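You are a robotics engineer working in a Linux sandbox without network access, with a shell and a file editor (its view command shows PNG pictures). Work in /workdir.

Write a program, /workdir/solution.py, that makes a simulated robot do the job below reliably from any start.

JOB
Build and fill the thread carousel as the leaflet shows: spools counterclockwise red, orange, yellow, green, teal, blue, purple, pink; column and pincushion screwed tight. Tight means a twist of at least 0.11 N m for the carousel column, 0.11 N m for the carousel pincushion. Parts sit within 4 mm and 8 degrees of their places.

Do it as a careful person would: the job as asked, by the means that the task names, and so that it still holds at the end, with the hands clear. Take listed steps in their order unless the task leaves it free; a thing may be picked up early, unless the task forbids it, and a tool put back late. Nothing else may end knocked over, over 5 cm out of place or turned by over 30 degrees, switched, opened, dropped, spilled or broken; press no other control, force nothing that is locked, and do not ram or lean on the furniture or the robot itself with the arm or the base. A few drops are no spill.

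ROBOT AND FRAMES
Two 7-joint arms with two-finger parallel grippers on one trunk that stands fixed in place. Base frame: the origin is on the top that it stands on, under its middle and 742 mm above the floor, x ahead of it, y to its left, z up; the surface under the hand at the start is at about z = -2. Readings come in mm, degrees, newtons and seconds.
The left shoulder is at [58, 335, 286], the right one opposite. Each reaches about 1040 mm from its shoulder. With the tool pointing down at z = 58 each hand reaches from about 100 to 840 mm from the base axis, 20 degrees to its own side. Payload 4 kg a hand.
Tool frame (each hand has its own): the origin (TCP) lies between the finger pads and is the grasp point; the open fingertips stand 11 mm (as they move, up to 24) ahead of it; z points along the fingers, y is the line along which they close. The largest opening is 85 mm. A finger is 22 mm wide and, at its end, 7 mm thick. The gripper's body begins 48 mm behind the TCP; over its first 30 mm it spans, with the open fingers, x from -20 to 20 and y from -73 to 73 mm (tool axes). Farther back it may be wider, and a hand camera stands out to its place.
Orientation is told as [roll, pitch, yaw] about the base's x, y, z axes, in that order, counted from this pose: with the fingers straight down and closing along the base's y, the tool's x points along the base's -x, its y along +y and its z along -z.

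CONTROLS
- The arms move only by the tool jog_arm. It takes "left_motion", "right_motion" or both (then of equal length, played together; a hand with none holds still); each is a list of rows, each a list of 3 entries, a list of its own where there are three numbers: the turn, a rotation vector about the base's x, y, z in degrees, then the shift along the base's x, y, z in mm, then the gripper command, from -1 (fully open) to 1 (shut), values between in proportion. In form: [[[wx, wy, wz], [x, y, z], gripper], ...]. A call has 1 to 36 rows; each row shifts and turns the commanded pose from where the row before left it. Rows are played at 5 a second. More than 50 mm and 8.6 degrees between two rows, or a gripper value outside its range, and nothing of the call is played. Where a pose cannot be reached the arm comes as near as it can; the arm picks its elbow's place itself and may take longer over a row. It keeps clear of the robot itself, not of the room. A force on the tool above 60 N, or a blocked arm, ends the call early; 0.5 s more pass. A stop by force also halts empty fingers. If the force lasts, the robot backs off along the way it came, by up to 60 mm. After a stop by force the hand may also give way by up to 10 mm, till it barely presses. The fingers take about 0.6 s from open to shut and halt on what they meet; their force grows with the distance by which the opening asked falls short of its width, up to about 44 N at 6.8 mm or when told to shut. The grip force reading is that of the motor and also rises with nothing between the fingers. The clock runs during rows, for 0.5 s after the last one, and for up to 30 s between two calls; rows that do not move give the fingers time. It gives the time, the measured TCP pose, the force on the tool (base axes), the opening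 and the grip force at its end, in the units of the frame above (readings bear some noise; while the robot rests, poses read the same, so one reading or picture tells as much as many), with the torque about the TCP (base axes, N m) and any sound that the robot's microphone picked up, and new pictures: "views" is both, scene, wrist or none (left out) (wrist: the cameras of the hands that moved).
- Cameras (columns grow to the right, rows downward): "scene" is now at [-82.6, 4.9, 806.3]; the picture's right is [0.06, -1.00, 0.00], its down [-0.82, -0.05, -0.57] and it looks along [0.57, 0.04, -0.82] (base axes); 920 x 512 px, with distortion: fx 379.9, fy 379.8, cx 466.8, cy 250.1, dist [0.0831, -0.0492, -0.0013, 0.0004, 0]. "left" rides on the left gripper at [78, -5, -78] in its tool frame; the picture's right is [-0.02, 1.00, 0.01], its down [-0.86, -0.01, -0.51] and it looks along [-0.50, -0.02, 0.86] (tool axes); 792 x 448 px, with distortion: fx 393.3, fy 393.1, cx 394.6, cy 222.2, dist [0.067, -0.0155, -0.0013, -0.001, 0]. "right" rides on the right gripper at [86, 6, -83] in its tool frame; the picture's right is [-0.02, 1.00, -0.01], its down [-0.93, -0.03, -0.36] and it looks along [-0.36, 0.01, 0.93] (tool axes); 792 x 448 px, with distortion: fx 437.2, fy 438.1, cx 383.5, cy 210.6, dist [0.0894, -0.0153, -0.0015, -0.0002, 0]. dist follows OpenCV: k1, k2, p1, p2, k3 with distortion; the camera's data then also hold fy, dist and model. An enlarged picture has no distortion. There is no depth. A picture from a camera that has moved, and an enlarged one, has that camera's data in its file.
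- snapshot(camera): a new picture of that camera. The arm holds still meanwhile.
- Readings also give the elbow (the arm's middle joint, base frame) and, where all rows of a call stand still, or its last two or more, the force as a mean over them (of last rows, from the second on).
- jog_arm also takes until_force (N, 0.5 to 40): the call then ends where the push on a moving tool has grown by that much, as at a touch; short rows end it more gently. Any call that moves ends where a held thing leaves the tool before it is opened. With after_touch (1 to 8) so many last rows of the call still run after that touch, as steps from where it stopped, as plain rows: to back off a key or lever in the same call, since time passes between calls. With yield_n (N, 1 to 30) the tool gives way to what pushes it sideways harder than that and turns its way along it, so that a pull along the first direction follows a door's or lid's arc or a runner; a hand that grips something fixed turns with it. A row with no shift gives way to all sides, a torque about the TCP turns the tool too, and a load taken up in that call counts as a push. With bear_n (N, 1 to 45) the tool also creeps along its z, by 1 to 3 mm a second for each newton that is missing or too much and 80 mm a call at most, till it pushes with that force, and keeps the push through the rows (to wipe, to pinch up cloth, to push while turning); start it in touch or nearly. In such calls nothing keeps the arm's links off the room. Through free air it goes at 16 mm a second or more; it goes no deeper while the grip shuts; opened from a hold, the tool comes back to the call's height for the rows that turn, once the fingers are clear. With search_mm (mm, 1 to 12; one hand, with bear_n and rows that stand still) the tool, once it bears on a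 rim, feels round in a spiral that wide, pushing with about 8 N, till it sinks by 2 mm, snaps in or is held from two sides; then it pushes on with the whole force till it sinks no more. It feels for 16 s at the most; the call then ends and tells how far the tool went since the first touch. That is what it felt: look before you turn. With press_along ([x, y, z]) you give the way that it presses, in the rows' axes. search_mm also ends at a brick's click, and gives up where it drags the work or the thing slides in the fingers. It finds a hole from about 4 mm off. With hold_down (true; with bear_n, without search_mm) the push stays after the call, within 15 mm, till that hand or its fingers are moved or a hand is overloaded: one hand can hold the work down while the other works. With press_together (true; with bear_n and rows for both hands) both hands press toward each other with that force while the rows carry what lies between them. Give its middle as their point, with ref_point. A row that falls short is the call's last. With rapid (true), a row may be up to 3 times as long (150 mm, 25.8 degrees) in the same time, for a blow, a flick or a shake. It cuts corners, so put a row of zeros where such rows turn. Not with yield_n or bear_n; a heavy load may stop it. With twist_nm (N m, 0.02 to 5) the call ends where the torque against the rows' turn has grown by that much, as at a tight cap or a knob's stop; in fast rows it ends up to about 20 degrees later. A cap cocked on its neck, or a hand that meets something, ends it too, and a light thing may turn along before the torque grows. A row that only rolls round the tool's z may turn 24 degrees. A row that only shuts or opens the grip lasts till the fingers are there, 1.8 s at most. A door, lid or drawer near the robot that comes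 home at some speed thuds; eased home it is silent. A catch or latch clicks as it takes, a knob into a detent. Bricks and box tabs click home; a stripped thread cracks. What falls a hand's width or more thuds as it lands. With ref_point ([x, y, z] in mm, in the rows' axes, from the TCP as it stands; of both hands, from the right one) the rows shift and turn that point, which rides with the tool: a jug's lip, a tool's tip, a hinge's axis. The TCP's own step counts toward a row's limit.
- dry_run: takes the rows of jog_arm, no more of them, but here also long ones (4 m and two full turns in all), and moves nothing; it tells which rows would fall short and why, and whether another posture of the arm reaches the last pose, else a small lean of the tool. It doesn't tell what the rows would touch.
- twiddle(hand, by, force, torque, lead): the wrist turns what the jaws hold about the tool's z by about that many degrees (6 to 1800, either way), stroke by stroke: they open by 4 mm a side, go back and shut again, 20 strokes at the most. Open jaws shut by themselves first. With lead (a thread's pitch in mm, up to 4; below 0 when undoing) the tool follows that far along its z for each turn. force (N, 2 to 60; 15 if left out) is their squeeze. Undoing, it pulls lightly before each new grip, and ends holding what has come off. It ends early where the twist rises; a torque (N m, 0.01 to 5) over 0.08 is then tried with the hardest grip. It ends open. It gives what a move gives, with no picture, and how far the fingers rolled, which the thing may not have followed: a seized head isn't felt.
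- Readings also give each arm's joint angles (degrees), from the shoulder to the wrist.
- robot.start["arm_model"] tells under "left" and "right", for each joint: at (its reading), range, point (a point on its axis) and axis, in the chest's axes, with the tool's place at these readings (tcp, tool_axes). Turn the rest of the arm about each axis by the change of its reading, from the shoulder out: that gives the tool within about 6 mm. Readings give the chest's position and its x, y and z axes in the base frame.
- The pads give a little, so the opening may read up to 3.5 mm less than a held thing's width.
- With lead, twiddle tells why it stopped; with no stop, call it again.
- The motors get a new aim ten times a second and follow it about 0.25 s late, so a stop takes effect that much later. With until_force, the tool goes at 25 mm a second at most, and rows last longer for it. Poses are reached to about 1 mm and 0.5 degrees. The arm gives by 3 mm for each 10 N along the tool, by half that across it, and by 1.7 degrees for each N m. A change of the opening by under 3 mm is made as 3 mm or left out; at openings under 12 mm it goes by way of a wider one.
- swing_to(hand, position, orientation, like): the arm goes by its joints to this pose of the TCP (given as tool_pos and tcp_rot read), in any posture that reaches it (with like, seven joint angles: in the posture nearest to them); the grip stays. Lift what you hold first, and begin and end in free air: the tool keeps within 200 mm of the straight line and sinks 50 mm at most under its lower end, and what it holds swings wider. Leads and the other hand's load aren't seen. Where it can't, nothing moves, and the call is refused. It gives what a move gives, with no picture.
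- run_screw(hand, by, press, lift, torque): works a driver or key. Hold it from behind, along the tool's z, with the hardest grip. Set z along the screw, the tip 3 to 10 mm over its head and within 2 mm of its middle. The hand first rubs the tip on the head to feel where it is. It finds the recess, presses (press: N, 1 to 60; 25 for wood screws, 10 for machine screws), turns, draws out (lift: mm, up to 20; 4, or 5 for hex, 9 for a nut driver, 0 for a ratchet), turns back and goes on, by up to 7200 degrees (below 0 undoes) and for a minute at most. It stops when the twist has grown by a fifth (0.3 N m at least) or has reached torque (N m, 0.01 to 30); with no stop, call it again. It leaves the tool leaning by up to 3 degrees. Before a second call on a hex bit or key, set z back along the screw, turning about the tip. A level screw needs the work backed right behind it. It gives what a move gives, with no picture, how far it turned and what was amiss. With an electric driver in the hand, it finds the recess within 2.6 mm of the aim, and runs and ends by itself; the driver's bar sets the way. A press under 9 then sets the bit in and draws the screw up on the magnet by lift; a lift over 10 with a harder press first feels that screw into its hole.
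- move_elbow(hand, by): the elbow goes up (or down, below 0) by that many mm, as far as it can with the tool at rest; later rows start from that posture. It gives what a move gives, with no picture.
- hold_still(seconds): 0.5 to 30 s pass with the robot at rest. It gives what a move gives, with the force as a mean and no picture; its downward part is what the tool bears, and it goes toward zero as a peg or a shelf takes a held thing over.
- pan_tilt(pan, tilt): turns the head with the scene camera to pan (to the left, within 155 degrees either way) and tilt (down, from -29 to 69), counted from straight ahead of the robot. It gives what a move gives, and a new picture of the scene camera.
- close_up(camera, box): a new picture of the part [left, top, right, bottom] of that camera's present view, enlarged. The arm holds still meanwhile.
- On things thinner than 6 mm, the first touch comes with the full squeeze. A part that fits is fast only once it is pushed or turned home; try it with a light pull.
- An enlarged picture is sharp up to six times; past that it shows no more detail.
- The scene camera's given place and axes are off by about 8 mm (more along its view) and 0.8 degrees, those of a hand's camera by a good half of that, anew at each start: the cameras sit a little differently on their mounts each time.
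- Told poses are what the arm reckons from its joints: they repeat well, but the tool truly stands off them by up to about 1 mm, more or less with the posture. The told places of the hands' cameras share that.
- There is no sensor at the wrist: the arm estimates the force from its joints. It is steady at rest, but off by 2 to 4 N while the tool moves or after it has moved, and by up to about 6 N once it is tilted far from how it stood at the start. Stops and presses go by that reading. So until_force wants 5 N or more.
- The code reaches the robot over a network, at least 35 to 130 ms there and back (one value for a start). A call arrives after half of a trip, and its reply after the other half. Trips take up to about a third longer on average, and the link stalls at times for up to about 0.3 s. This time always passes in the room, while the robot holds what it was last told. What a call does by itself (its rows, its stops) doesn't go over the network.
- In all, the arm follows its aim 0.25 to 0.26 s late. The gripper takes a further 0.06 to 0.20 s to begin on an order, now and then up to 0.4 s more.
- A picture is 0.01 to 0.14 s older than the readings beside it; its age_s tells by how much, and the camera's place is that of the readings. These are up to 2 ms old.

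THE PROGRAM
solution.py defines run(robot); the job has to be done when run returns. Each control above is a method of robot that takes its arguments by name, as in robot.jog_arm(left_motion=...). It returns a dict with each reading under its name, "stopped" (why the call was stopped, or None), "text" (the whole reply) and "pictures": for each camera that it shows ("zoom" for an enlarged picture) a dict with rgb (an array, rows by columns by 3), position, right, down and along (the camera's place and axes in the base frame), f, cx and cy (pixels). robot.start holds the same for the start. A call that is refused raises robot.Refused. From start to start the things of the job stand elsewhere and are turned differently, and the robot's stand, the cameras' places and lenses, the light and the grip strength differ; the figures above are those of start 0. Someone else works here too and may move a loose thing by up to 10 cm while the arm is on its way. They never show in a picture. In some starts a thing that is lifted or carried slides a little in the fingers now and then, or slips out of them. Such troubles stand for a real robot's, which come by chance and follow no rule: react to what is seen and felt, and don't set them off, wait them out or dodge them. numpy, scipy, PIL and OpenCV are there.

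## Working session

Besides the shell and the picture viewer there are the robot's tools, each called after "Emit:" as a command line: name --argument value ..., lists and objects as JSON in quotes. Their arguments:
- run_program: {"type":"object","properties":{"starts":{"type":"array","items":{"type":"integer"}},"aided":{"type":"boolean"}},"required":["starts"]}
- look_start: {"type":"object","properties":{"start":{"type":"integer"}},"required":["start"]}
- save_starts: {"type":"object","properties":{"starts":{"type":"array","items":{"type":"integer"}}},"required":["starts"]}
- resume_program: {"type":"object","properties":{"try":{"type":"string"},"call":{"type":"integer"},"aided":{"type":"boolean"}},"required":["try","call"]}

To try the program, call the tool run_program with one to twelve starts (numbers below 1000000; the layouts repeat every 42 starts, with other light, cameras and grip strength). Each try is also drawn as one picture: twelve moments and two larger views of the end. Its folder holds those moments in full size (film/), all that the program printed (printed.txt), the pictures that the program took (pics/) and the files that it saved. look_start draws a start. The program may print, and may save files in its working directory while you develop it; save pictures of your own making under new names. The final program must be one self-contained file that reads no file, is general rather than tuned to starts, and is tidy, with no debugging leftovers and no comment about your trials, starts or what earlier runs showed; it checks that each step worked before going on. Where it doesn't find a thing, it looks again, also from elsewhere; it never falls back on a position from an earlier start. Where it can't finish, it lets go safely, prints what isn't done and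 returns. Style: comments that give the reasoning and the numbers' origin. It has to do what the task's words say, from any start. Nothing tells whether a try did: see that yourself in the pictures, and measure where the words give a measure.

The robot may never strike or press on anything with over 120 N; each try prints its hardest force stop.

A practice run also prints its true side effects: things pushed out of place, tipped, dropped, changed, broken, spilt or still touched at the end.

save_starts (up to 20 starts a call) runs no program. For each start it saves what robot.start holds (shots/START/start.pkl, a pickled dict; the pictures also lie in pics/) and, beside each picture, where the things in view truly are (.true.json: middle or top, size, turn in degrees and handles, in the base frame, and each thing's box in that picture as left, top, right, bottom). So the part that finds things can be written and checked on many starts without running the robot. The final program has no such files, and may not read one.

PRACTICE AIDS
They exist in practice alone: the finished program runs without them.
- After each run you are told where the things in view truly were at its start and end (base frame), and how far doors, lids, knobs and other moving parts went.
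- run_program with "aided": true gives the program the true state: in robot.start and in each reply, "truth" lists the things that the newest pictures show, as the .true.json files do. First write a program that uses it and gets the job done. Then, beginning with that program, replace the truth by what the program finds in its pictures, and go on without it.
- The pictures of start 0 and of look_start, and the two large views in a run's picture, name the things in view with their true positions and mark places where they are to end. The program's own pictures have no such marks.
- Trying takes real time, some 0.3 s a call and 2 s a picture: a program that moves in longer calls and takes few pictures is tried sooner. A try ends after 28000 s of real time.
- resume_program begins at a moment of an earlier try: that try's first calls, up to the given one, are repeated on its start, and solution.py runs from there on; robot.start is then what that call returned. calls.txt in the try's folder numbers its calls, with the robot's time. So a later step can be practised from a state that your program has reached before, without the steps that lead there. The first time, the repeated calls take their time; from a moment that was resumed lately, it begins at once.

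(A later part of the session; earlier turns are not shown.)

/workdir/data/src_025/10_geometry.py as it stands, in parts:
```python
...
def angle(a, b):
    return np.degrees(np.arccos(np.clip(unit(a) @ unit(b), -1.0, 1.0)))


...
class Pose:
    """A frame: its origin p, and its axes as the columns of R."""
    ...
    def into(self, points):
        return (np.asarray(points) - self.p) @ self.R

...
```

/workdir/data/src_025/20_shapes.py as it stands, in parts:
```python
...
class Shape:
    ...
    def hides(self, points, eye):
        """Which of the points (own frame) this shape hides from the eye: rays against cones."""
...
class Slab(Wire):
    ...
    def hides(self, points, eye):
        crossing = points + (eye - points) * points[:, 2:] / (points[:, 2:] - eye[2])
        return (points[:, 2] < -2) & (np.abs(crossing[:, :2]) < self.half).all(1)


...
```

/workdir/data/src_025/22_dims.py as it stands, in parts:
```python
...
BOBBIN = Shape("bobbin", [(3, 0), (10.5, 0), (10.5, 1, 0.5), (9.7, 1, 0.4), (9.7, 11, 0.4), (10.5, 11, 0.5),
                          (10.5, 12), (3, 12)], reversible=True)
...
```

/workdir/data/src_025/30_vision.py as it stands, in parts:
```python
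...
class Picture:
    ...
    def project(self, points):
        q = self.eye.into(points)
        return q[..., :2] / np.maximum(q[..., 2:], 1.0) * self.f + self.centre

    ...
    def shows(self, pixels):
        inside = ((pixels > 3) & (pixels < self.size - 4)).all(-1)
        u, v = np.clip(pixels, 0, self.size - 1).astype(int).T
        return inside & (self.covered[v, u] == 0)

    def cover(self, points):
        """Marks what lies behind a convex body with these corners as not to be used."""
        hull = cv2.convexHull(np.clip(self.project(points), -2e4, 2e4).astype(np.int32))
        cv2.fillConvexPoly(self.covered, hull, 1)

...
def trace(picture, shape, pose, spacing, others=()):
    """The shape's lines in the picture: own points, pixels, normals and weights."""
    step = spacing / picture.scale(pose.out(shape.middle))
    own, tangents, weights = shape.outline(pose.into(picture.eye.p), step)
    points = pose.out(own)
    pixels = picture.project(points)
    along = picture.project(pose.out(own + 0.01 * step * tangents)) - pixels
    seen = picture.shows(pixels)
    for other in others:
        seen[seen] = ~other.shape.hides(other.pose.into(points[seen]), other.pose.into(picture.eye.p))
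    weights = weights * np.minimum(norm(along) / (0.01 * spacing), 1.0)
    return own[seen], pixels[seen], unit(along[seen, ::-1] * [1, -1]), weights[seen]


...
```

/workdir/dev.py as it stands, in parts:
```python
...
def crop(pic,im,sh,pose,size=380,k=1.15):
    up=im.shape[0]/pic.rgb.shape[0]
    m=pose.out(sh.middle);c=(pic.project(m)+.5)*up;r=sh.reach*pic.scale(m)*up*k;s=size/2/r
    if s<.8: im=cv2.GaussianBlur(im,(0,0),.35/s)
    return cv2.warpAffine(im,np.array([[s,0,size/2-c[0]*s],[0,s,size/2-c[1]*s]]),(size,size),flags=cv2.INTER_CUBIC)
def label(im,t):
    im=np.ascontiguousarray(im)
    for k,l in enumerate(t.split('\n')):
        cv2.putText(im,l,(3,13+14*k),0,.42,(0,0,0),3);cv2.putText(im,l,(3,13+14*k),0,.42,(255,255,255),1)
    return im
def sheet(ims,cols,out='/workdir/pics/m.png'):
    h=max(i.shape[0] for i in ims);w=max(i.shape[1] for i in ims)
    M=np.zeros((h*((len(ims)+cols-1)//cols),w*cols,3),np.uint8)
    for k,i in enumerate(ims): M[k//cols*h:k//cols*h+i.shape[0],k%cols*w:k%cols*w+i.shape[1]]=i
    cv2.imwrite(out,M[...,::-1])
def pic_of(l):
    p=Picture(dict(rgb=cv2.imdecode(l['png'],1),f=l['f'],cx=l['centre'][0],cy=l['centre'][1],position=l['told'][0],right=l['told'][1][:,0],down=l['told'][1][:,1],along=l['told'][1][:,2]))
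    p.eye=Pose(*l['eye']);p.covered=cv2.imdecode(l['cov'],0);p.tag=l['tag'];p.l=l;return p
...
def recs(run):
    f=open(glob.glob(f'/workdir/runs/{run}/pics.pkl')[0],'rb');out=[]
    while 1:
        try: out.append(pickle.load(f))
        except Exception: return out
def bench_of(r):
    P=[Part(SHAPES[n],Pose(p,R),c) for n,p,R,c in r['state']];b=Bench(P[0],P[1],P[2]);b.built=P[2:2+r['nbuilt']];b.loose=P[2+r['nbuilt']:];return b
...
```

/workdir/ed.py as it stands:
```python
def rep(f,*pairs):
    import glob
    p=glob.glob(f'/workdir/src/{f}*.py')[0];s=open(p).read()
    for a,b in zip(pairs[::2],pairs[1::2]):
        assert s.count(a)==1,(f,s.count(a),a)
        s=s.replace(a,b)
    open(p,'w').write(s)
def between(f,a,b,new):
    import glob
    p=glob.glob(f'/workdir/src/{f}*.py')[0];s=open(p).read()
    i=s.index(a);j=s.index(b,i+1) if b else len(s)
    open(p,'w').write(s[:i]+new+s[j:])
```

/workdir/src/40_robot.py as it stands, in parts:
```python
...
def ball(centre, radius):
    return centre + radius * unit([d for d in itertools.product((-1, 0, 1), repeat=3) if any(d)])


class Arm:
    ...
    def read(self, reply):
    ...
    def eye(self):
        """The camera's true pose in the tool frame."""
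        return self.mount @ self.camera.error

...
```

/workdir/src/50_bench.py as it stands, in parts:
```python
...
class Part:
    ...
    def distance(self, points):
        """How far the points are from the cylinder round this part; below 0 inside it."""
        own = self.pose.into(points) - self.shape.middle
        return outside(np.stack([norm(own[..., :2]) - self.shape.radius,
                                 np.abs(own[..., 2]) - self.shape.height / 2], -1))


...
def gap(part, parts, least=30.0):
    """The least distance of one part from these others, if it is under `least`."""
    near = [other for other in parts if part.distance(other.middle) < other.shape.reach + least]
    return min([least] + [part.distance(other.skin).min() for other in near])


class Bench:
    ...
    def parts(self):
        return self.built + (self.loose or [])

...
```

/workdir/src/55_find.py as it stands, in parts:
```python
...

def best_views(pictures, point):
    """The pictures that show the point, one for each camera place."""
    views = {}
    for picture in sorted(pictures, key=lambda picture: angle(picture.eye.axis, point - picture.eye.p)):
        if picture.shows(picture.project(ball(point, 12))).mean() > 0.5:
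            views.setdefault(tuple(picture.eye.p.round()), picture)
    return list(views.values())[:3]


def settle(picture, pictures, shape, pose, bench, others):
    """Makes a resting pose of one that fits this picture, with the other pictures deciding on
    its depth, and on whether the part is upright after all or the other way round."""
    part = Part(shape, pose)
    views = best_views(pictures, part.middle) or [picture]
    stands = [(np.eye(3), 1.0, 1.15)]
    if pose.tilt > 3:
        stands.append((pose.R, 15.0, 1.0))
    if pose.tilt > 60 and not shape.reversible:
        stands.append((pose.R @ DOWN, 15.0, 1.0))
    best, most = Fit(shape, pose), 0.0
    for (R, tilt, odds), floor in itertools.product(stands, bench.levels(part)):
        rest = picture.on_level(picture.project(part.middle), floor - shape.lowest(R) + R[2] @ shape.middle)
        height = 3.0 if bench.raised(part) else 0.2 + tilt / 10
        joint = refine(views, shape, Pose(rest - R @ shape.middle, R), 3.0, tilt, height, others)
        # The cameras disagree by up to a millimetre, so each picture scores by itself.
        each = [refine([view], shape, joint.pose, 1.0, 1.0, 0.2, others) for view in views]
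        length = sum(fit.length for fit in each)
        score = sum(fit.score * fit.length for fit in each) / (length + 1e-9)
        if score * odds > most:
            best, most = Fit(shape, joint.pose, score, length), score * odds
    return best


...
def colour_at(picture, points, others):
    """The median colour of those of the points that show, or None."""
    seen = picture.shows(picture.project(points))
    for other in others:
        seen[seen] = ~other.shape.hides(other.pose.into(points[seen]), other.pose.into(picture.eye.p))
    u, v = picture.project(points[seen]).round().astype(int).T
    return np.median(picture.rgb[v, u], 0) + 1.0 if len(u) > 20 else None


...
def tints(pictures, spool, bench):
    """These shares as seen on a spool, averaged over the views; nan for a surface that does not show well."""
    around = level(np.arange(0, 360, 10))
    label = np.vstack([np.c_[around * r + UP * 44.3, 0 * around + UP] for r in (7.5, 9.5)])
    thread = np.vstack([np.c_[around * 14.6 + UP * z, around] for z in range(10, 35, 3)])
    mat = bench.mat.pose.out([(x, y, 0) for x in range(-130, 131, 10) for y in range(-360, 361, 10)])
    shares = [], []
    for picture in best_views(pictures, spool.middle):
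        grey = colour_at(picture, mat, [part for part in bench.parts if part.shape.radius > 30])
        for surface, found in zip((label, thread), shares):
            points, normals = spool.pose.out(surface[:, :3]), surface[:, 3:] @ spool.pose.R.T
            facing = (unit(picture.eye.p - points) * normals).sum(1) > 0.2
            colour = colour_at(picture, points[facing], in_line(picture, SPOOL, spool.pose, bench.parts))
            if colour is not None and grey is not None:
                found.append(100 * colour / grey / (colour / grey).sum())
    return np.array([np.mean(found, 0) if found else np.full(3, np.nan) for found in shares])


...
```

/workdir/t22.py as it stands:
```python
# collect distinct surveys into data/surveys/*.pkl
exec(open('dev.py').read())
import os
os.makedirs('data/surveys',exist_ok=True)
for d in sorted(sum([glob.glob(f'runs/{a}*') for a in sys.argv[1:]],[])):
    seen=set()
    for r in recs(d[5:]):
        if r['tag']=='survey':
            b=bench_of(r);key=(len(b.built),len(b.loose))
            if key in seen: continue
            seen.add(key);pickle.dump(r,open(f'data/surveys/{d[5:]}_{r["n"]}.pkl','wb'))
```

Emit:
run_program --starts '[43,44,45,46,47,50,53,56,57,60]' --aided true

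```text
start 43: the program ran to its end; ended at 1820 s after 827 calls; force stops 0; side effects: none; picture: runs/028_start43/film.png
truly, at the start (base frame, mm): carousel base middle [424.0, 61.0, 41.0], turned -92.0 degrees; bearing ring middle [592.0, -242.0, 10.0], turned 63.0 degrees; large turntable middle [415.0, -172.0, 24.0], turned 41.0 degrees; carousel spool middle [651.0, 398.0, 26.0], turned -1.0 degrees; carousel spool middle [588.0, 329.0, 26.0], turned -155.0 degrees; carousel spool middle [513.0, 516.0, 9.0], turned -5.0 degrees; carousel spool middle [522.0, 193.0, 26.0], turned -85.0 degrees; carousel spool middle [633.0, 215.0, 26.0], turned -43.0 degrees; carousel spool middle [634.0, 120.0, 26.0], turned 150.0 degrees; carousel spool middle [474.0, 375.0, 26.0], turned 26.0 degrees; carousel spool middle [668.0, 37.0, 9.0], turned -106.0 degrees; small turntable middle [385.0, 409.0, 18.0], turned -176.0 degrees; carousel bobbin middle [353.0, -32.0, 10.0], turned 178.0 degrees; carousel thimble middle [646.0, 254.0, 15.0], turned 166.0 degrees; carousel bobbin middle [608.0, -60.0, 10.0], turned 110.0 degrees; carousel thimble middle [373.0, 213.0, 15.0], turned 143.0 degrees
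truly, at the end (base frame, mm): carousel base middle [425.0, 60.0, 41.0], turned -93.0 degrees; bearing ring middle [425.0, 60.0, 30.0], turned 71.0 degrees; large turntable middle [425.0, 60.0, 56.0], turned 121.0 degrees; carousel spool middle [441.0, 125.0, 67.0], turned -32.0 degrees; carousel spool middle [389.0, 118.0, 67.0], turned -166.0 degrees; carousel spool middle [359.0, 76.0, 67.0], turned -22.0 degrees; carousel spool middle [367.0, 24.0, 67.0], turned -117.0 degrees; carousel spool middle [409.0, -6.0, 67.0], turned -110.0 degrees; carousel spool middle [461.0, 1.0, 67.0], turned 140.0 degrees; carousel spool middle [491.0, 43.0, 67.0], turned 34.0 degrees; carousel spool middle [483.0, 94.0, 67.0], turned -168.0 degrees; small turntable middle [425.0, 60.0, 131.0], turned 133.0 degrees; carousel bobbin middle [468.0, 69.0, 131.0], turned 79.0 degrees; carousel thimble middle [646.0, 254.0, 15.0], turned 166.0 degrees; carousel bobbin middle [395.0, 91.0, 131.0], turned 101.0 degrees; carousel thimble middle [373.0, 213.0, 15.0], turned 143.0 degrees
Stopped because the bobbin is hemmed in. Not yet on the carousel: bobbin, thimble, thimble, thimble, collar, pincushion.
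[827] END 14 of 20

start 44: the program ran to its end; ended at 2084 s after 966 calls; force stops 0; side effects: none; picture: runs/028_start44/film.png
truly, at the start (base frame, mm): carousel base middle [523.0, 43.0, 46.0], turned 86.0 degrees; bearing ring middle [613.0, -319.0, 15.0], turned 49.0 degrees; large turntable middle [436.0, -224.0, 29.0], turned 156.0 degrees; carousel spool middle [445.0, 228.0, 31.0], turned -177.0 degrees; carousel spool middle [533.0, 187.0, 31.0], turned -40.0 degrees; carousel spool middle [595.0, 252.0, 31.0], turned 34.0 degrees; carousel spool middle [672.0, 177.0, 13.0], turned 94.0 degrees; carousel spool middle [350.0, 220.0, 31.0], turned -130.0 degrees; carousel spool middle [528.0, 284.0, 31.0], turned -105.0 degrees; carousel spool middle [516.0, 423.0, 31.0], turned 61.0 degrees; carousel spool middle [381.0, 267.0, 31.0], turned 7.0 degrees; small turntable middle [430.0, 390.0, 23.0], turned -2.0 degrees; carousel bobbin middle [504.0, -56.0, 15.0], turned 143.0 degrees; carousel thimble middle [362.0, -60.0, 20.0], turned -10.0 degrees; carousel bobbin middle [616.0, -45.0, 15.0], turned -7.0 degrees; carousel thimble middle [617.0, 329.0, 20.0], turned -35.0 degrees
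truly, at the end (base frame, mm): carousel base middle [542.0, 70.0, 46.0], turned 78.0 degrees; large turntable middle [542.0, 70.0, 61.0], turned 149.0 degrees; carousel spool middle [607.0, 87.0, 72.0], turned 150.0 degrees; carousel spool middle [576.0, 129.0, 72.0], turned -1.0 degrees; carousel spool middle [525.0, 136.0, 72.0], turned 44.0 degrees; carousel spool middle [483.0, 105.0, 72.0], turned -99.0 degrees; carousel spool middle [476.0, 53.0, 72.0], turned 161.0 degrees; carousel spool middle [507.0, 12.0, 72.0], turned -144.0 degrees; carousel spool middle [558.0, 4.0, 72.0], turned 2.0 degrees; carousel spool middle [600.0, 35.0, 72.0], turned -81.0 degrees; small turntable middle [542.0, 70.0, 136.0], turned -48.0 degrees; carousel bobbin middle [555.0, 112.0, 136.0], turned 126.0 degrees; carousel thimble middle [512.0, 103.0, 141.0], turned -98.0 degrees; carousel bobbin middle [499.0, 61.0, 136.0], turned 69.0 degrees; carousel thimble middle [528.0, 29.0, 141.0], turned 39.0 degrees; carousel bobbin middle [571.0, 38.0, 136.0], turned -61.0 degrees
[966] END 20 of 20

start 45: the program ran to its end; ended at 1697 s after 706 calls; force stops 0; side effects: carousel pink on the floor; picture: runs/028_start45/film.png
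truly, at the start (base frame, mm): carousel base middle [502.0, 80.0, 44.0], turned -99.0 degrees; bearing ring middle [660.0, -192.0, 10.0], turned -117.0 degrees; large turntable middle [440.0, -182.0, 27.0], turned 49.0 degrees; carousel spool middle [512.0, 298.0, 29.0], turned -4.0 degrees; carousel spool middle [594.0, 412.0, 29.0], turned -49.0 degrees; carousel spool middle [572.0, 222.0, 29.0], turned -115.0 degrees; carousel spool middle [505.0, 457.0, 29.0], turned -141.0 degrees; carousel spool middle [356.0, 253.0, 29.0], turned 2.0 degrees; carousel spool middle [568.0, 355.0, 29.0], turned 170.0 degrees; carousel spool middle [578.0, 454.0, 29.0], turned 130.0 degrees; carousel spool middle [440.0, 324.0, 29.0], turned -56.0 degrees; small turntable middle [400.0, 422.0, 21.0], turned 18.0 degrees; carousel bobbin middle [344.0, -11.0, 8.0], turned 38.0 degrees; carousel thimble middle [430.0, 206.0, 18.0], turned -112.0 degrees; carousel bobbin middle [548.0, -85.0, 13.0], turned -153.0 degrees; carousel thimble middle [383.0, 306.0, 18.0], turned 3.0 degrees
truly, at the end (base frame, mm): carousel base middle [502.0, 80.0, 44.0], turned -99.0 degrees; large turntable middle [502.0, 80.0, 59.0], turned 76.0 degrees; carousel spool middle [561.0, 115.0, 70.0], turned -23.0 degrees; carousel spool middle [518.0, 146.0, 70.0], turned 111.0 degrees; carousel spool middle [467.0, 138.0, 70.0], turned -138.0 degrees; carousel spool middle [437.0, 96.0, 70.0], turned -140.0 degrees; carousel spool middle [444.0, 45.0, 70.0], turned -1.0 degrees; carousel spool middle [486.0, 14.0, 70.0], turned 131.0 degrees; carousel spool middle [537.0, 22.0, 70.0], turned -114.0 degrees; carousel spool middle [530.0, 284.0, -729.0], turned 148.0 degrees; small turntable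 middle [400.0, 422.0, 21.0], turned 18.0 degrees; carousel bobbin middle [344.0, -11.0, 8.0], turned 37.0 degrees; carousel thimble middle [430.0, 206.0, 18.0], turned -112.0 degrees; carousel bobbin middle [548.0, -85.0, 13.0], turned -153.0 degrees; carousel thimble middle [383.0, 306.0, 18.0], turned 3.0 degrees; carousel bobbin middle [571.0, -260.0, 13.0], turned 137.0 degrees
Stopped because no pink spool is in view. Not yet on the carousel: pink spool, column, small turntable, bobbin, bobbin, bobbin, thimble, thimble, thimble, collar, pincushion.
[706] END 9 of 20

start 46: the program ran to its end; ended at 1455 s after 654 calls; force stops 0; side effects: none; picture: runs/028_start46/film.png
truly, at the start (base frame, mm): carousel base middle [453.0, 61.0, 41.0], turned -91.0 degrees; bearing ring middle [408.0, -135.0, 10.0], turned -14.0 degrees; large turntable middle [477.0, -251.0, 24.0], turned 156.0 degrees; carousel spool middle [591.0, 284.0, 26.0], turned 45.0 degrees; carousel spool middle [367.0, -43.0, 26.0], turned 69.0 degrees; carousel spool middle [578.0, 244.0, 26.0], turned -112.0 degrees; carousel spool middle [560.0, 177.0, 26.0], turned 178.0 degrees; carousel spool middle [462.0, 206.0, 26.0], turned -121.0 degrees; carousel spool middle [470.0, 361.0, 26.0], turned -98.0 degrees; carousel spool middle [502.0, 348.0, 26.0], turned -79.0 degrees; carousel spool middle [551.0, 357.0, 26.0], turned -124.0 degrees; small turntable middle [326.0, 352.0, 18.0], turned -80.0 degrees; carousel bobbin middle [359.0, -113.0, 10.0], turned 19.0 degrees; carousel thimble middle [342.0, 150.0, 15.0], turned 112.0 degrees; carousel bobbin middle [453.0, -140.0, 10.0], turned -43.0 degrees; carousel thimble middle [644.0, -180.0, 15.0],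 turned -162.0 degrees
truly, at the end (base frame, mm): carousel base middle [453.0, 61.0, 41.0], turned -91.0 degrees; large turntable middle [453.0, 62.0, 56.0], turned -178.0 degrees; carousel spool middle [499.0, 112.0, 67.0], turned 26.0 degrees; carousel spool middle [450.0, 130.0, 67.0], turned 122.0 degrees; carousel spool middle [403.0, 108.0, 67.0], turned -141.0 degrees; carousel spool middle [385.0, 59.0, 67.0], turned 119.0 degrees; carousel spool middle [407.0, 11.0, 67.0], turned -147.0 degrees; carousel spool middle [456.0, -6.0, 67.0], turned -138.0 degrees; carousel spool middle [503.0, 15.0, 67.0], turned -98.0 degrees; carousel spool middle [521.0, 64.0, 67.0], turned -147.0 degrees; small turntable middle [453.0, 61.0, 131.0], turned -112.0 degrees; carousel bobbin middle [488.0, 47.0, 131.0], turned 111.0 degrees; carousel thimble middle [342.0, 150.0, 15.0], turned 112.0 degrees; carousel bobbin middle [453.0, -140.0, 10.0], turned -43.0 degrees; carousel thimble middle [644.0, -180.0, 15.0], turned -162.0 degrees; carousel bobbin middle [351.0, 223.0, 10.0], turned 164.0 degrees
Stopped because the bobbin is hemmed in. Not yet on the carousel: bobbin, bobbin, bobbin, thimble, thimble, thimble, collar, pincushion.
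[654] END 12 of 20

start 47: the program ran to its end; ended at 1654 s after 715 calls; force stops 0; side effects: none; picture: runs/028_start47/film.png
truly, at the start (base frame, mm): carousel base middle [598.0, 23.0, 39.0], turned -98.0 degrees; bearing ring middle [633.0, -361.0, 7.0], turned 11.0 degrees; large turntable middle [448.0, -295.0, 21.0], turned -6.0 degrees; carousel spool middle [480.0, 228.0, 23.0], turned -69.0 degrees; carousel spool middle [479.0, 98.0, 23.0], turned -68.0 degrees; carousel spool middle [402.0, 179.0, 23.0], turned -180.0 degrees; carousel spool middle [343.0, 52.0, 6.0], turned 88.0 degrees; carousel spool middle [623.0, 118.0, 23.0], turned 85.0 degrees; carousel spool middle [537.0, 358.0, 23.0], turned -154.0 degrees; carousel spool middle [525.0, 293.0, 23.0], turned 86.0 degrees; carousel spool middle [654.0, 277.0, 23.0], turned 112.0 degrees; small turntable middle [434.0, 357.0, 15.0], turned 65.0 degrees; carousel bobbin middle [645.0, -257.0, 7.0], turned -27.0 degrees; carousel thimble middle [643.0, 389.0, 0.0], turned 166.0 degrees; carousel bobbin middle [354.0, -159.0, 1.0], turned 83.0 degrees; carousel thimble middle [418.0, 222.0, 12.0], turned -38.0 degrees
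truly, at the end (base frame, mm): carousel base middle [598.0, 23.0, 39.0], turned -98.0 degrees; large turntable middle [598.0, 24.0, 53.0], turned 25.0 degrees; carousel spool middle [621.0, 88.0, 64.0], turned -82.0 degrees; carousel spool middle [569.0, 85.0, 64.0], turned -60.0 degrees; carousel spool middle [534.0, 46.0, 64.0], turned 138.0 degrees; carousel spool middle [536.0, -6.0, 64.0], turned 164.0 degrees; carousel spool middle [575.0, -41.0, 64.0], turned 76.0 degrees; carousel spool middle [627.0, -38.0, 64.0], turned 166.0 degrees; carousel spool middle [662.0, 1.0, 64.0], turned 134.0 degrees; carousel spool middle [660.0, 53.0, 64.0], turned 70.0 degrees; small turntable middle [434.0, 357.0, 15.0], turned 65.0 degrees; carousel bobbin middle [645.0, -257.0, 7.0], turned -27.0 degrees; carousel thimble middle [643.0, 389.0, 0.0], turned 166.0 degrees; carousel bobbin middle [354.0, -159.0, 1.0], turned 83.0 degrees; carousel thimble middle [418.0, 222.0, 12.0], turned -38.0 degrees; carousel bobbin middle [355.0, -72.0, -3.0], turned -153.0 degrees
Stopped because no column is in view. Not yet on the carousel: column, small turntable, bobbin, bobbin, bobbin, thimble, thimble, thimble, collar, pincushion.
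[715] END 10 of 20

start 50: the program ran to its end; ended at 2063 s after 1024 calls; force stops 0; side effects: none; picture: runs/028_start50/film.png
truly, at the start (base frame, mm): carousel base middle [457.0, -19.0, 45.0], turned 89.0 degrees; bearing ring middle [619.0, -314.0, 13.0], turned 92.0 degrees; large turntable middle [459.0, -278.0, 27.0], turned 41.0 degrees; carousel spool middle [518.0, 220.0, 29.0], turned 40.0 degrees; carousel spool middle [553.0, 287.0, 29.0], turned 134.0 degrees; carousel spool middle [342.0, 163.0, 29.0], turned -170.0 degrees; carousel spool middle [567.0, 127.0, 29.0], turned -142.0 degrees; carousel spool middle [556.0, 381.0, 12.0], turned 10.0 degrees; carousel spool middle [620.0, -35.0, 29.0], turned -67.0 degrees; carousel spool middle [605.0, 183.0, 29.0], turned -104.0 degrees; carousel spool middle [622.0, 46.0, 29.0], turned 161.0 degrees; small turntable middle [414.0, 335.0, 21.0], turned 98.0 degrees; carousel bobbin middle [330.0, 57.0, 8.0], turned -151.0 degrees; carousel thimble middle [410.0, 97.0, 18.0], turned 82.0 degrees; carousel bobbin middle [358.0, -91.0, 13.0], turned 170.0 degrees; carousel thimble middle [461.0, 95.0, 18.0], turned 92.0 degrees
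truly, at the end (base frame, mm): carousel base middle [457.0, -19.0, 45.0], turned 89.0 degrees; bearing ring middle [457.0, -19.0, 33.0], turned 132.0 degrees; large turntable middle [457.0, -19.0, 59.0], turned 71.0 degrees; carousel spool middle [480.0, 45.0, 70.0], turned 121.0 degrees; carousel spool middle [428.0, 42.0, 70.0], turned 133.0 degrees; carousel spool middle [393.0, 4.0, 70.0], turned 170.0 degrees; carousel spool middle [396.0, -48.0, 70.0], turned -131.0 degrees; carousel spool middle [435.0, -83.0, 70.0], turned 169.0 degrees; carousel spool middle [487.0, -80.0, 70.0], turned -113.0 degrees; carousel spool middle [521.0, -41.0, 70.0], turned -82.0 degrees; carousel spool middle [518.0, 11.0, 70.0], turned 142.0 degrees; small turntable middle [457.0, -19.0, 134.0], turned -50.0 degrees; carousel bobbin middle [413.0, -27.0, 134.0], turned -155.0 degrees; carousel thimble middle [499.0, -11.0, 139.0], turned 52.0 degrees; carousel bobbin middle [471.0, 22.0, 134.0], turned -179.0 degrees; carousel thimble middle [428.0, 15.0, 139.0], turned -69.0 degrees
Stopped because the left hand has no free way to [417. 211.  83.]. Not yet on the carousel: pincushion.
[1024] END 19 of 20

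start 53: the program ran to its end; ended at 1218 s after 485 calls; force stops 0; side effects: none; picture: runs/028_start53/film.png
truly, at the start (base frame, mm): carousel base middle [506.0, 36.0, 39.0], turned 105.0 degrees; bearing ring middle [661.0, -266.0, 7.0], turned -78.0 degrees; large turntable middle [481.0, -205.0, 21.0], turned 66.0 degrees; carousel spool middle [383.0, 138.0, 23.0], turned -88.0 degrees; carousel spool middle [645.0, 219.0, 23.0], turned 73.0 degrees; carousel spool middle [655.0, 262.0, 23.0], turned -162.0 degrees; carousel spool middle [665.0, 76.0, 23.0], turned 137.0 degrees; carousel spool middle [567.0, 156.0, 23.0], turned -74.0 degrees; carousel spool middle [519.0, 416.0, 23.0], turned -39.0 degrees; carousel spool middle [531.0, 330.0, 23.0], turned 54.0 degrees; carousel spool middle [609.0, 256.0, 23.0], turned -59.0 degrees; small turntable middle [388.0, 331.0, 15.0], turned -7.0 degrees; carousel bobbin middle [475.0, -87.0, 7.0], turned 24.0 degrees; carousel thimble middle [376.0, 196.0, 12.0], turned 93.0 degrees; carousel bobbin middle [659.0, -67.0, 7.0], turned -160.0 degrees; carousel thimble middle [605.0, 326.0, 12.0], turned -178.0 degrees
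truly, at the end (base frame, mm): carousel base middle [506.0, 36.0, 39.0], turned 105.0 degrees; large turntable middle [506.0, 36.0, 53.0], turned 83.0 degrees; carousel spool middle [560.0, 78.0, 64.0], turned -89.0 degrees; carousel spool middle [515.0, 103.0, 64.0], turned 72.0 degrees; carousel spool middle [464.0, 89.0, 64.0], turned 179.0 degrees; carousel spool middle [439.0, 43.0, 64.0], turned 87.0 degrees; carousel spool middle [453.0, -7.0, 65.0], turned -137.0 degrees; carousel spool middle [478.0, 16.0, 80.0], turned -81.0 degrees; carousel spool middle [531.0, 330.0, 23.0], turned 54.0 degrees; carousel spool middle [609.0, 256.0, 23.0], turned -59.0 degrees; small turntable middle [388.0, 331.0, 15.0], turned -7.0 degrees; carousel bobbin middle [596.0, -304.0, 7.0], turned -15.0 degrees; carousel thimble middle [376.0, 196.0, 12.0], turned 93.0 degrees; carousel bobbin middle [659.0, -67.0, 7.0], turned -160.0 degrees; carousel thimble middle [605.0, 326.0, 12.0], turned -178.0 degrees; carousel bobbin middle [456.0, 220.0, 7.0], turned 17.0 degrees
Stopped because no blue spool is in view. Not yet on the carousel: blue spool, purple spool, pink spool, column, small turntable, bobbin, bobbin, bobbin, thimble, thimble, thimble, collar, pincushion.
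[485] END 7 of 20

start 56: the program ran to its end; ended at 1420 s after 641 calls; force stops 0; side effects: none; picture: runs/028_start56/film.png
truly, at the start (base frame, mm): carousel base middle [440.0, 65.0, 41.0], turned 102.0 degrees; bearing ring middle [696.0, -155.0, 7.0], turned -77.0 degrees; large turntable middle [516.0, -194.0, 24.0], turned 155.0 degrees; carousel spool middle [392.0, 249.0, 26.0], turned 179.0 degrees; carousel spool middle [475.0, 263.0, 26.0], turned -39.0 degrees; carousel spool middle [525.0, 432.0, 26.0], turned -179.0 degrees; carousel spool middle [568.0, 180.0, 26.0], turned -78.0 degrees; carousel spool middle [553.0, 334.0, 26.0], turned -109.0 degrees; carousel spool middle [607.0, 442.0, 26.0], turned -87.0 degrees; carousel spool middle [613.0, 377.0, 26.0], turned 148.0 degrees; carousel spool middle [547.0, 270.0, 26.0], turned -17.0 degrees; small turntable middle [393.0, 416.0, 18.0], turned 169.0 degrees; carousel bobbin middle [677.0, 88.0, 4.0], turned -90.0 degrees; carousel thimble middle [478.0, 217.0, 15.0], turned 95.0 degrees; carousel bobbin middle [384.0, 166.0, 10.0], turned 162.0 degrees; carousel thimble middle [521.0, -56.0, 15.0], turned 12.0 degrees
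truly, at the end (base frame, mm): carousel base middle [440.0, 65.0, 41.0], turned 102.0 degrees; large turntable middle [440.0, 64.0, 56.0], turned -172.0 degrees; carousel spool middle [481.0, 119.0, 67.0], turned 155.0 degrees; carousel spool middle [430.0, 132.0, 67.0], turned -54.0 degrees; carousel spool middle [386.0, 106.0, 67.0], turned 177.0 degrees; carousel spool middle [373.0, 55.0, 67.0], turned -134.0 degrees; carousel spool middle [399.0, 10.0, 67.0], turned -86.0 degrees; carousel spool middle [450.0, -3.0, 67.0], turned -138.0 degrees; carousel spool middle [480.0, 88.0, 60.0], turned 75.0 degrees; carousel spool middle [547.0, 270.0, 26.0], turned -17.0 degrees; small turntable middle [393.0, 416.0, 18.0], turned 169.0 degrees; carousel bobbin middle [677.0, 88.0, 4.0], turned -90.0 degrees; carousel thimble middle [478.0, 217.0, 15.0], turned 95.0 degrees; carousel bobbin middle [590.0, -52.0, 10.0], turned 168.0 degrees; carousel thimble middle [521.0, -56.0, 15.0], turned 12.0 degrees; carousel bobbin middle [405.0, -72.0, 10.0], turned -53.0 degrees
Stopped because the purple spool is hemmed in. Not yet on the carousel: purple spool, pink spool, column, small turntable, bobbin, bobbin, bobbin, thimble, thimble, thimble, collar, pincushion.
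[641] END 8 of 20

start 57: the program ran to its end; ended at 1687 s after 777 calls; force stops 0; side effects: none; picture: runs/028_start57/film.png
truly, at the start (base frame, mm): carousel base middle [435.0, 54.0, 40.0], turned -122.0 degrees; bearing ring middle [616.0, -283.0, 8.0], turned 88.0 degrees; large turntable middle [445.0, -271.0, 22.0], turned -61.0 degrees; carousel spool middle [612.0, -25.0, 24.0], turned -68.0 degrees; carousel spool middle [563.0, 273.0, 24.0], turned 0.0 degrees; carousel spool middle [535.0, 341.0, 24.0], turned -180.0 degrees; carousel spool middle [643.0, 158.0, 7.0], turned 101.0 degrees; carousel spool middle [331.0, 245.0, 24.0], turned -149.0 degrees; carousel spool middle [395.0, 280.0, 24.0], turned -132.0 degrees; carousel spool middle [342.0, 138.0, 24.0], turned 16.0 degrees; carousel spool middle [436.0, 182.0, 24.0], turned -164.0 degrees; small turntable middle [396.0, 384.0, 16.0], turned 4.0 degrees; carousel bobbin middle [508.0, 143.0, 8.0], turned 100.0 degrees; carousel thimble middle [434.0, -132.0, 13.0], turned 66.0 degrees; carousel bobbin middle [524.0, -148.0, 8.0], turned 13.0 degrees; carousel thimble middle [383.0, 244.0, 13.0], turned 162.0 degrees
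truly, at the end (base frame, mm): carousel base middle [435.0, 54.0, 40.0], turned -122.0 degrees; large turntable middle [435.0, 54.0, 54.0], turned 51.0 degrees; carousel spool middle [427.0, 122.0, 65.0], turned -51.0 degrees; carousel spool middle [382.0, 97.0, 65.0], turned -2.0 degrees; carousel spool middle [367.0, 46.0, 65.0], turned 109.0 degrees; carousel spool middle [392.0, 1.0, 65.0], turned 148.0 degrees; carousel spool middle [442.0, -14.0, 65.0], turned 168.0 degrees; carousel spool middle [488.0, 11.0, 65.0], turned -153.0 degrees; carousel spool middle [503.0, 62.0, 65.0], turned -15.0 degrees; carousel spool middle [478.0, 107.0, 65.0], turned 118.0 degrees; small turntable middle [435.0, 54.0, 129.0], turned -38.0 degrees; carousel bobbin middle [441.0, 97.0, 129.0], turned 111.0 degrees; carousel thimble middle [404.0, 59.0, 132.0], turned -6.0 degrees; carousel bobbin middle [394.0, 38.0, 129.0], turned 23.0 degrees; carousel thimble middle [475.0, 71.0, 134.0], turned 122.0 degrees; carousel bobbin middle [469.0, 27.0, 129.0], turned -79.0 degrees
Stopped because the thimble is hemmed in. Not yet on the carousel: thimble, thimble, collar, pincushion.
[777] END 16 of 20

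start 60: the program ran to its end; ended at 2665 s after 1067 calls; force stops 0; side effects: none; picture: runs/028_start60/film.png
truly, at the start (base frame, mm): carousel base middle [422.0, -104.0, 42.0], turned -32.0 degrees; bearing ring middle [571.0, -425.0, 10.0], turned 105.0 degrees; large turntable middle [404.0, -381.0, 24.0], turned -28.0 degrees; carousel spool middle [361.0, 67.0, 26.0], turned 38.0 degrees; carousel spool middle [584.0, 158.0, 26.0], turned 23.0 degrees; carousel spool middle [493.0, 49.0, 26.0], turned -4.0 degrees; carousel spool middle [653.0, 223.0, 9.0], turned 97.0 degrees; carousel spool middle [530.0, 149.0, 26.0], turned 29.0 degrees; carousel spool middle [662.0, -48.0, 9.0], turned 104.0 degrees; carousel spool middle [546.0, 208.0, 26.0], turned 88.0 degrees; carousel spool middle [449.0, 139.0, 26.0], turned -52.0 degrees; small turntable middle [389.0, 289.0, 18.0], turned 82.0 degrees; carousel bobbin middle [502.0, -256.0, 10.0], turned 143.0 degrees; carousel thimble middle [626.0, 2.0, 15.0], turned -3.0 degrees; carousel bobbin middle [564.0, -245.0, 10.0], turned 7.0 degrees; carousel thimble middle [430.0, 80.0, 15.0], turned -54.0 degrees
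truly, at the end (base frame, mm): carousel base middle [422.0, -104.0, 42.0], turned -32.0 degrees; large turntable middle [423.0, -104.0, 56.0], turned 34.0 degrees; carousel spool middle [435.0, -37.0, 67.0], turned 18.0 degrees; carousel spool middle [384.0, -48.0, 67.0], turned 40.0 degrees; carousel spool middle [356.0, -91.0, 67.0], turned 2.0 degrees; carousel spool middle [366.0, -142.0, 67.0], turned -157.0 degrees; carousel spool middle [410.0, -171.0, 67.0], turned -9.0 degrees; carousel spool middle [461.0, -160.0, 67.0], turned -112.0 degrees; carousel spool middle [489.0, -117.0, 67.0], turned 18.0 degrees; carousel spool middle [479.0, -66.0, 67.0], turned -40.0 degrees; small turntable middle [422.0, -104.0, 131.0], turned 38.0 degrees; carousel bobbin middle [457.0, -77.0, 131.0], turned 163.0 degrees; carousel thimble middle [626.0, 2.0, 15.0], turned -3.0 degrees; carousel bobbin middle [508.0, -166.0, 10.0], turned 22.0 degrees; carousel thimble middle [430.0, 80.0, 15.0], turned -54.0 degrees; carousel bobbin middle [381.0, -87.0, 131.0], turned 70.0 degrees
Stopped because no bobbin is in view. Not yet on the carousel: bobbin, thimble, thimble, thimble, collar, pincushion.
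[1067] END 14 of 20
```

```bash
cd /workdir; for s in 43 44 45 46 47 50 53 56 57 60; do echo "== $s drops $(grep -c -E 'DROP|slipped' runs/028_start$s/log.txt)"; n=$(grep -n -E "DROP|slipped" runs/028_start$s/log.txt | tail -1 | cut -d: -f1); tail -n +$n runs/028_start$s/log.txt | grep -E "DROP|TROUBLE|SHOVE|JAM" | grep -v "was dropped" | cut -c1-110 | head -6; done; cat t33.py; python3 t33.py 028
```

```text
== 43 drops 6
[735 1577s] DROP 14 bobbin row 14 of 20 at [ 22.7 -14.2 182.2]
[770 1636s] TROUBLE the bobbin is hemmed in
[798 1709s] TROUBLE the bobbin is hemmed in
[825 1780s] TROUBLE the bobbin is hemmed in
== 44 drops 7
[867 1794s] DROP 18 collar row 8 of 16 at [  41.4 -196.   152.4]
== 45 drops 5
[503 1009s] DROP 9 pink spool row 13 of 20 at [ 28.5  68.8 107.4]
[574 1218s] TROUBLE no pink spool is in view
[638 1438s] TROUBLE no pink spool is in view
[704 1661s] TROUBLE no pink spool is in view
== 46 drops 4
[557 1183s] DROP 12 bobbin row 12 of 16 at [ 22.4  -2.9 182.5]
[594 1252s] TROUBLE the bobbin is hemmed in
[623 1334s] TROUBLE the bobbin is hemmed in
[652 1415s] TROUBLE the bobbin is hemmed in
== 47 drops 5
[503 966s] DROP 10 column row 10 of 15 at [ -7.7 -74.9 107.1]
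[580 1211s] TROUBLE the column is not where it was
[648 1433s] TROUBLE the right hand has no free way to [ 544. -381.   71.]
[713 1616s] TROUBLE no column is in view
== 50 drops 7
[895 1805s] DROP 19 pincushion row 9 of 14 at [-22.4  96.6 183.8]
[951 1924s] TROUBLE the left hand has no free way to [417. 211.  83.]
[988 1993s] TROUBLE the left hand has no free way to [417. 211.  83.]
[1022 2057s] TROUBLE the left hand has no free way to [417. 211.  83.]
== 53 drops 2
[284 543s] DROP 7 blue spool row 17 of 21 at [-19.5 -22.1 107.1]
[357 751s] TROUBLE no blue spool is in view
[420 965s] TROUBLE no blue spool is in view
[483 1180s] TROUBLE no blue spool is in view
== 56 drops 6
[551 1179s] DROP 8 purple spool row 14 of 19 at [ 58.1  16.5 107.1]
[585 1237s] TROUBLE the purple spool is hemmed in
[612 1308s] TROUBLE the purple spool is hemmed in
[639 1381s] TROUBLE the purple spool is hemmed in
== 57 drops 5
[687 1448s] DROP 16 thimble row 16 of 20 at [-37.7  18.4 182.9]
[721 1506s] TROUBLE the thimble is hemmed in
[748 1577s] TROUBLE the thimble is hemmed in
[775 1648s] TROUBLE the thimble is hemmed in
== 60 drops 7
[764 1779s] DROP 12 bobbin row 8 of 12 at [ 71.6 -45.9 151.8]
[873 2053s] TROUBLE no bobbin is in view
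[938 2225s] TROUBLE no bobbin is in view
[1002 2428s] TROUBLE no bobbin is in view
[1065 2628s] TROUBLE no bobbin is in view
exec(open('dev.py').read())
ims=[]
for d in sorted(glob.glob(f'runs/{sys.argv[1]}*')):
    r=[r for r in recs(d[5:]) if r['tag']=='survey'][-1];b=bench_of(r);c=Pose(b.built[0].pose.p+UP*20)
    P=[pic_of(l) for l in r['pics']]
    p=best_views(P[1:7],c.p)[0]
    ims.append(label(crop(p,p.rgb,LARGE,c,260,1.75),d[5:]))
sheet(ims,5)
```

View /workdir/pics/m.png

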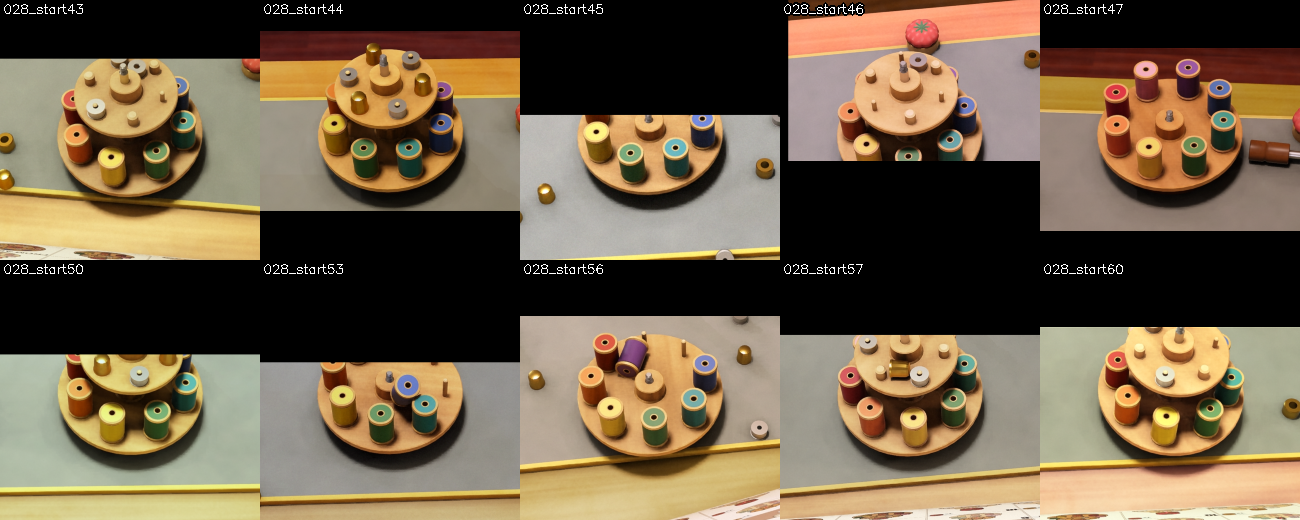

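```bash
cd /workdir && export OMP_NUM_THREADS=1 OPENBLAS_NUM_THREADS=1; python3 t22.py 028 >/dev/null; grep -E "survey|inspect col|pick col" runs/028_start47/log.txt | tail -6 | cut -c1-300;  grep -E "survey|inspect bob|pick bob|put down|DROP" runs/028_start60/log.txt | tail -12 | cut -c1-200; ls data/surveys | grep -E "028_start(47|60|53)" | tr '\n' ' '
cat > t37.py <<'E'
exec(open('dev.py').read())
ims=[]
for run,pt in (('028_start47',(590,-135,14)),('028_start60',(508,-166,10)),('028_start53',(478,16,80))):
    r=[r for r in recs(run) if r['tag']=='survey'][-1];pt=np.array(pt,float)
    b=bench_of(r);P=[pic_of(l) for l in r['pics']][1:];bv=best_views(P,pt);row=[]
    for i,p in enumerate(P):
        if p.shows(p.project(ball(pt,12))).mean()>.5: row.append(label(crop(p,p.rgb,BOBBIN,Pose(pt),150,7),f'{i} {"*"*(p in bv)}'))
    ims+=(row+[row[0]*0]*9)[:9]
sheet(ims,9)
E
python3 t37.py
```

```text
[500 958s] pick column right cost 0.0 open 40 score 0.49 moved [-0.5  0.  -0. ]
[575 1169s] survey 10 / 10 30 thimble [644. 390.   0.] t87 e0.8; bobbin [ 355. -159.    1.] t91 e0.4; column [629. 351.  14.] t89 e0.2 margin 0
[580 1211s] inspect column 0.19 moved [ 0.4  2.9 -5.6] tilt 84
[643 1391s] survey 10 / 10 30 thimble [643. 389.   0.] t87 e0.7; bobbin [ 355. -159.    1.] t90 e0.3; column [ 596. -384.   15.] t89 e0.1 margin 0
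[647 1431s] inspect column 0.23 moved [-0.4  0.6 -7.3] tilt 86
[713 1616s] survey 9 / 10 30 thimble [644. 389.   0.] t88 e0.6; bobbin [ 355. -159.    1.] t91 e0.4 margin 0
[667 1475s] survey 11 / 11 14 pincushion [ 646. -158.   17.] t24 e1.7 margin (97, 'pink')
[758 1771s] inspect bobbin 0.51 moved [ 0.3 -0.6  0. ] tilt 0
[761 1774s] pick bobbin right cost 0.0 open 35 score 0.67 moved [-0.   0.1  0.2]
[764 1779s] DROP 12 bobbin row 8 of 12 at [ 71.6 -45.9 151.8]
[835 1969s] survey 7 / 8 30 pincushion [ 647. -158.   17.] t25 e1.9; bobbin [ 503. -256.    9.] t0 e0.7 margin 0
[837 2004s] inspect bobbin 0.57 moved [ 0.2 -0.1 -0. ] tilt 0
[840 2007s] pick bobbin right cost 0.4 open 35 score 0.61 moved [-0.2 -0.2  0.3]
[856 2031s] inspect bobbin 0.65 moved [ 0.5 -0.7  0.1] tilt 0
[859 2033s] pick bobbin right cost 0.0 open 35 score 0.68 moved [ 0.3 -0.1  0.2]
[938 2225s] survey 5 / 6 30 pincushion [ 647. -158.   17.] t24 e1.9 margin 0
[1002 2428s] survey 5 / 6 30 pincushion [ 647. -158.   17.] t24 e2.0 margin 0
[1065 2628s] survey 5 / 6 30 pincushion [ 647. -158.   16.] t25 e1.9 margin 0
028_start47_219.pkl 028_start47_372.pkl 028_start47_455.pkl 028_start47_575.pkl 028_start47_64.pkl 028_start47_713.pkl 028_start53_235.pkl 028_start53_357.pkl 028_start53_63.pkl 028_start60_166.pkl 028_start60_340.pkl 028_start60_416.pkl 028_start60_514.pkl 028_start60_63.pkl 028_start60_667.pkl 028_start60_835.pkl 028_start60_938.pkl 
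```

View /workdir/pics/m.png

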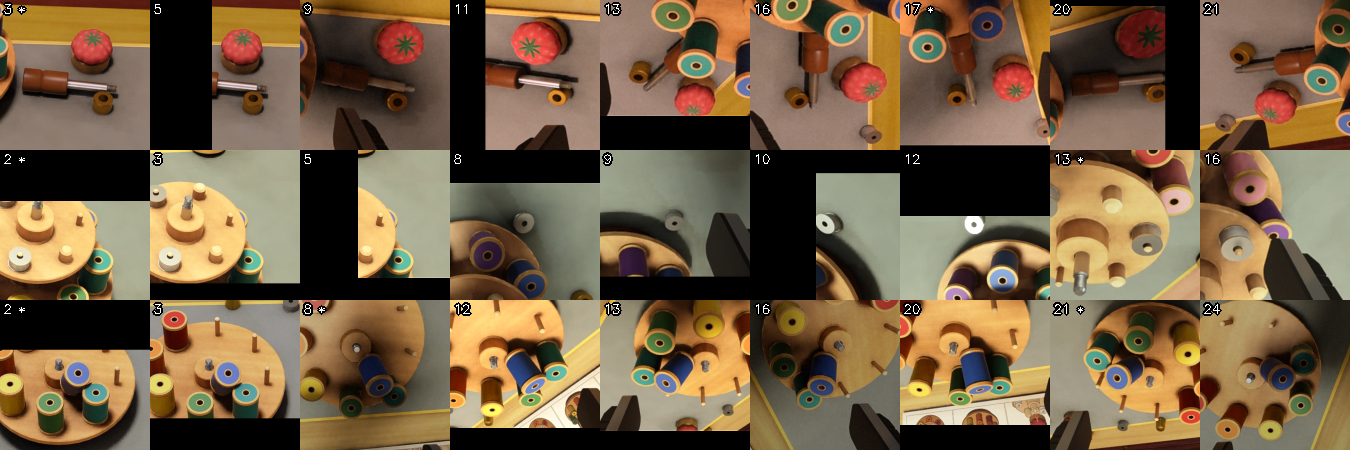

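```bash
cd /workdir && export OMP_NUM_THREADS=1 OPENBLAS_NUM_THREADS=1; python3 - <<'E'
from ed import *
rep('55','''def best_views(pictures, point):
    """The pictures that show the point, one for each camera place."""
    views = {}
    for picture in sorted(pictures, key=lambda picture: angle(picture.eye.axis, point - picture.eye.p)):
        if picture.shows(picture.project(ball(point, 12))).mean() > 0.5:
''','''def best_views(pictures, point, others=()):
    """The pictures that show the point past the other parts, one for each camera place."""
    views = {}
    for picture in sorted(pictures, key=lambda picture: angle(picture.eye.axis, point - picture.eye.p)):
        if len(views) < 3 and picture.sees(ball(point, 12), others).mean() > 0.5:
''','return list(views.values())[:3]','return list(views.values())',
'views = best_views(pictures, part.middle) or [picture]','views = best_views(pictures, part.middle, bench.built) or [picture]',
'in best_views(pictures, spool.middle):','in best_views(pictures, spool.middle, bench.built):',
'''    seen = picture.shows(picture.project(points))
    for other in others:
        seen[seen] = ~other.shape.hides(other.pose.into(points[seen]), other.pose.into(picture.eye.p))
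    u, v = picture.project(points[seen]).round().astype(int).T
''','''    u, v = picture.project(points[picture.sees(points, others)]).round().astype(int).T
''')
rep('30','''    seen = picture.shows(pixels)
    for other in others:
        seen[seen] = ~other.shape.hides(other.pose.into(points[seen]), other.pose.into(picture.eye.p))
''','''    seen = picture.sees(points, others)
''','''    def cover(self, points):''','''    def sees(self, points, parts):
        """Which of the points are in the picture, and not hidden by these parts."""
        seen = self.shows(self.project(points))
        for part in parts:
            seen[seen] = ~part.shape.hides(part.pose.into(points[seen]), part.pose.into(self.eye.p))
        return seen

    def cover(self, points):''')
rep('50','''    return min([least] + [part.distance(other.skin).min() for other in near])''',
'''    return min([least] + [max(part.distance(other.skin).min(), other.distance(part.skin).min()) for other in near])''')
E
DBG=1 timeout 550 python3 t23.py r6 028_start47_575 028_start53_357 028_start60_938 | cut -c1-400
```

```text
028_start47_575 8 / 9 104s colum[ 582. -129.   14.] t90 e2.06 dt99 do482 v3
028_start53_357 11 / 12 159s
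028_start60_938 6 / 6 17s bobbi[ 509. -165.    9.] t0 e0.82 dt2 do99 v3
True 1.0 209 140 6 []
False 0.55 147 119 8 ['bobb 0.37 [ 349. -159.    1.]', 'bobb 0.37 [ 349. -159.    1.]', 'colu 0.32 [ 371. -385.    1.]', 'thim 0.34 [681. 344.  12.]', 'thim 0.51 [ 648. -388.   -0.]', 'bobb 0.37 [ 349. -159.    1.]', 'thim 0.31 [676. 342.  -0.]', 'bobb 0.37 [ 349. -159.    1.]', 'thim 0.50 [ 642. -387.   -0.]', 'bobb 0.37 [ 349. -159.    1.]', 'bobb 0.37 [ 349. -159.    1.]', 'colu 0.41 [ 647. -38
False 0.4 302 597 8 ['bobb 0.37 [ 349. -159.    1.]', 'bobb 0.37 [ 349. -159.    1.]', 'bobb 0.37 [ 349. -159.    1.]', 'bobb 0.37 [ 349. -159.    1.]', 'bobb 0.37 [ 349. -159.    1.]', 'bobb 0.37 [ 349. -159.    1.]']
True 1.0 173 100 5 ['bobb 0.81 [ 509. -165.    3.]', 'bobb 0.81 [ 509. -165.    3.]', 'bobb 0.81 [ 509. -165.    3.]', 'bobb 0.81 [ 509. -165.    3.]', 'bobb 0.81 [ 509. -165.    3.]', 'bobb 0.81 [ 509. -165.    3.]', 'bobb 0.81 [ 509. -165.    3.]', 'bobb 0.80 [ 509. -165.    3.]', 'bobb 0.81 [ 509. -165.    3.]', 'bobb 0.81 [ 509. -165.    3.]']
False 0.55 103 103 6 []
True 1.0 225 125 8 ['thim 0.89 [663.  11.   1.]', 'coll 0.37 [ 686. -164.   -6.]', 'thim 0.89 [663.  11.   1.]', 'thim 0.89 [663.  11.   1.]', 'thim 0.90 [663.  11.   1.]', 'thim 0.89 [663.  11.   1.]', 'thim 0.89 [663.  11.   1.]', 'bobb 0.79 [ 597. -304.    1.]', 'thim 0.89 [663.  11.   1.]', 'bobb 0.79 [ 597. -304.    1.]', 'bobb 0.79 [ 597. -304.    1.]', 'thim 0.89 [663.  11.   1.]', 'thim 0.
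False 0.55 122 122 11 ['thim 0.43 [652. 416.  -1.]', 'thim 0.36 [647. 415.   0.]', 'spoo 0.41 [ 639. -309.    6.]', 'thim 0.30 [647. 415.   0.]']
False 0.4 267 536 11 ['spoo 0.41 [ 639. -309.    6.]']
spool 2 [1.94 1.95 2.02 2.11]
column 2 [1.98 1.98 2.   2.02]
bobbin 6 [0.82 0.84 0.96 1.16]
thimble 9 [0.77 0.84 1.16 1.23]
collar 3 [0.99 1.01 1.1  1.22]
pincushion 3 [1.71 1.73 1.78 1.86]
```

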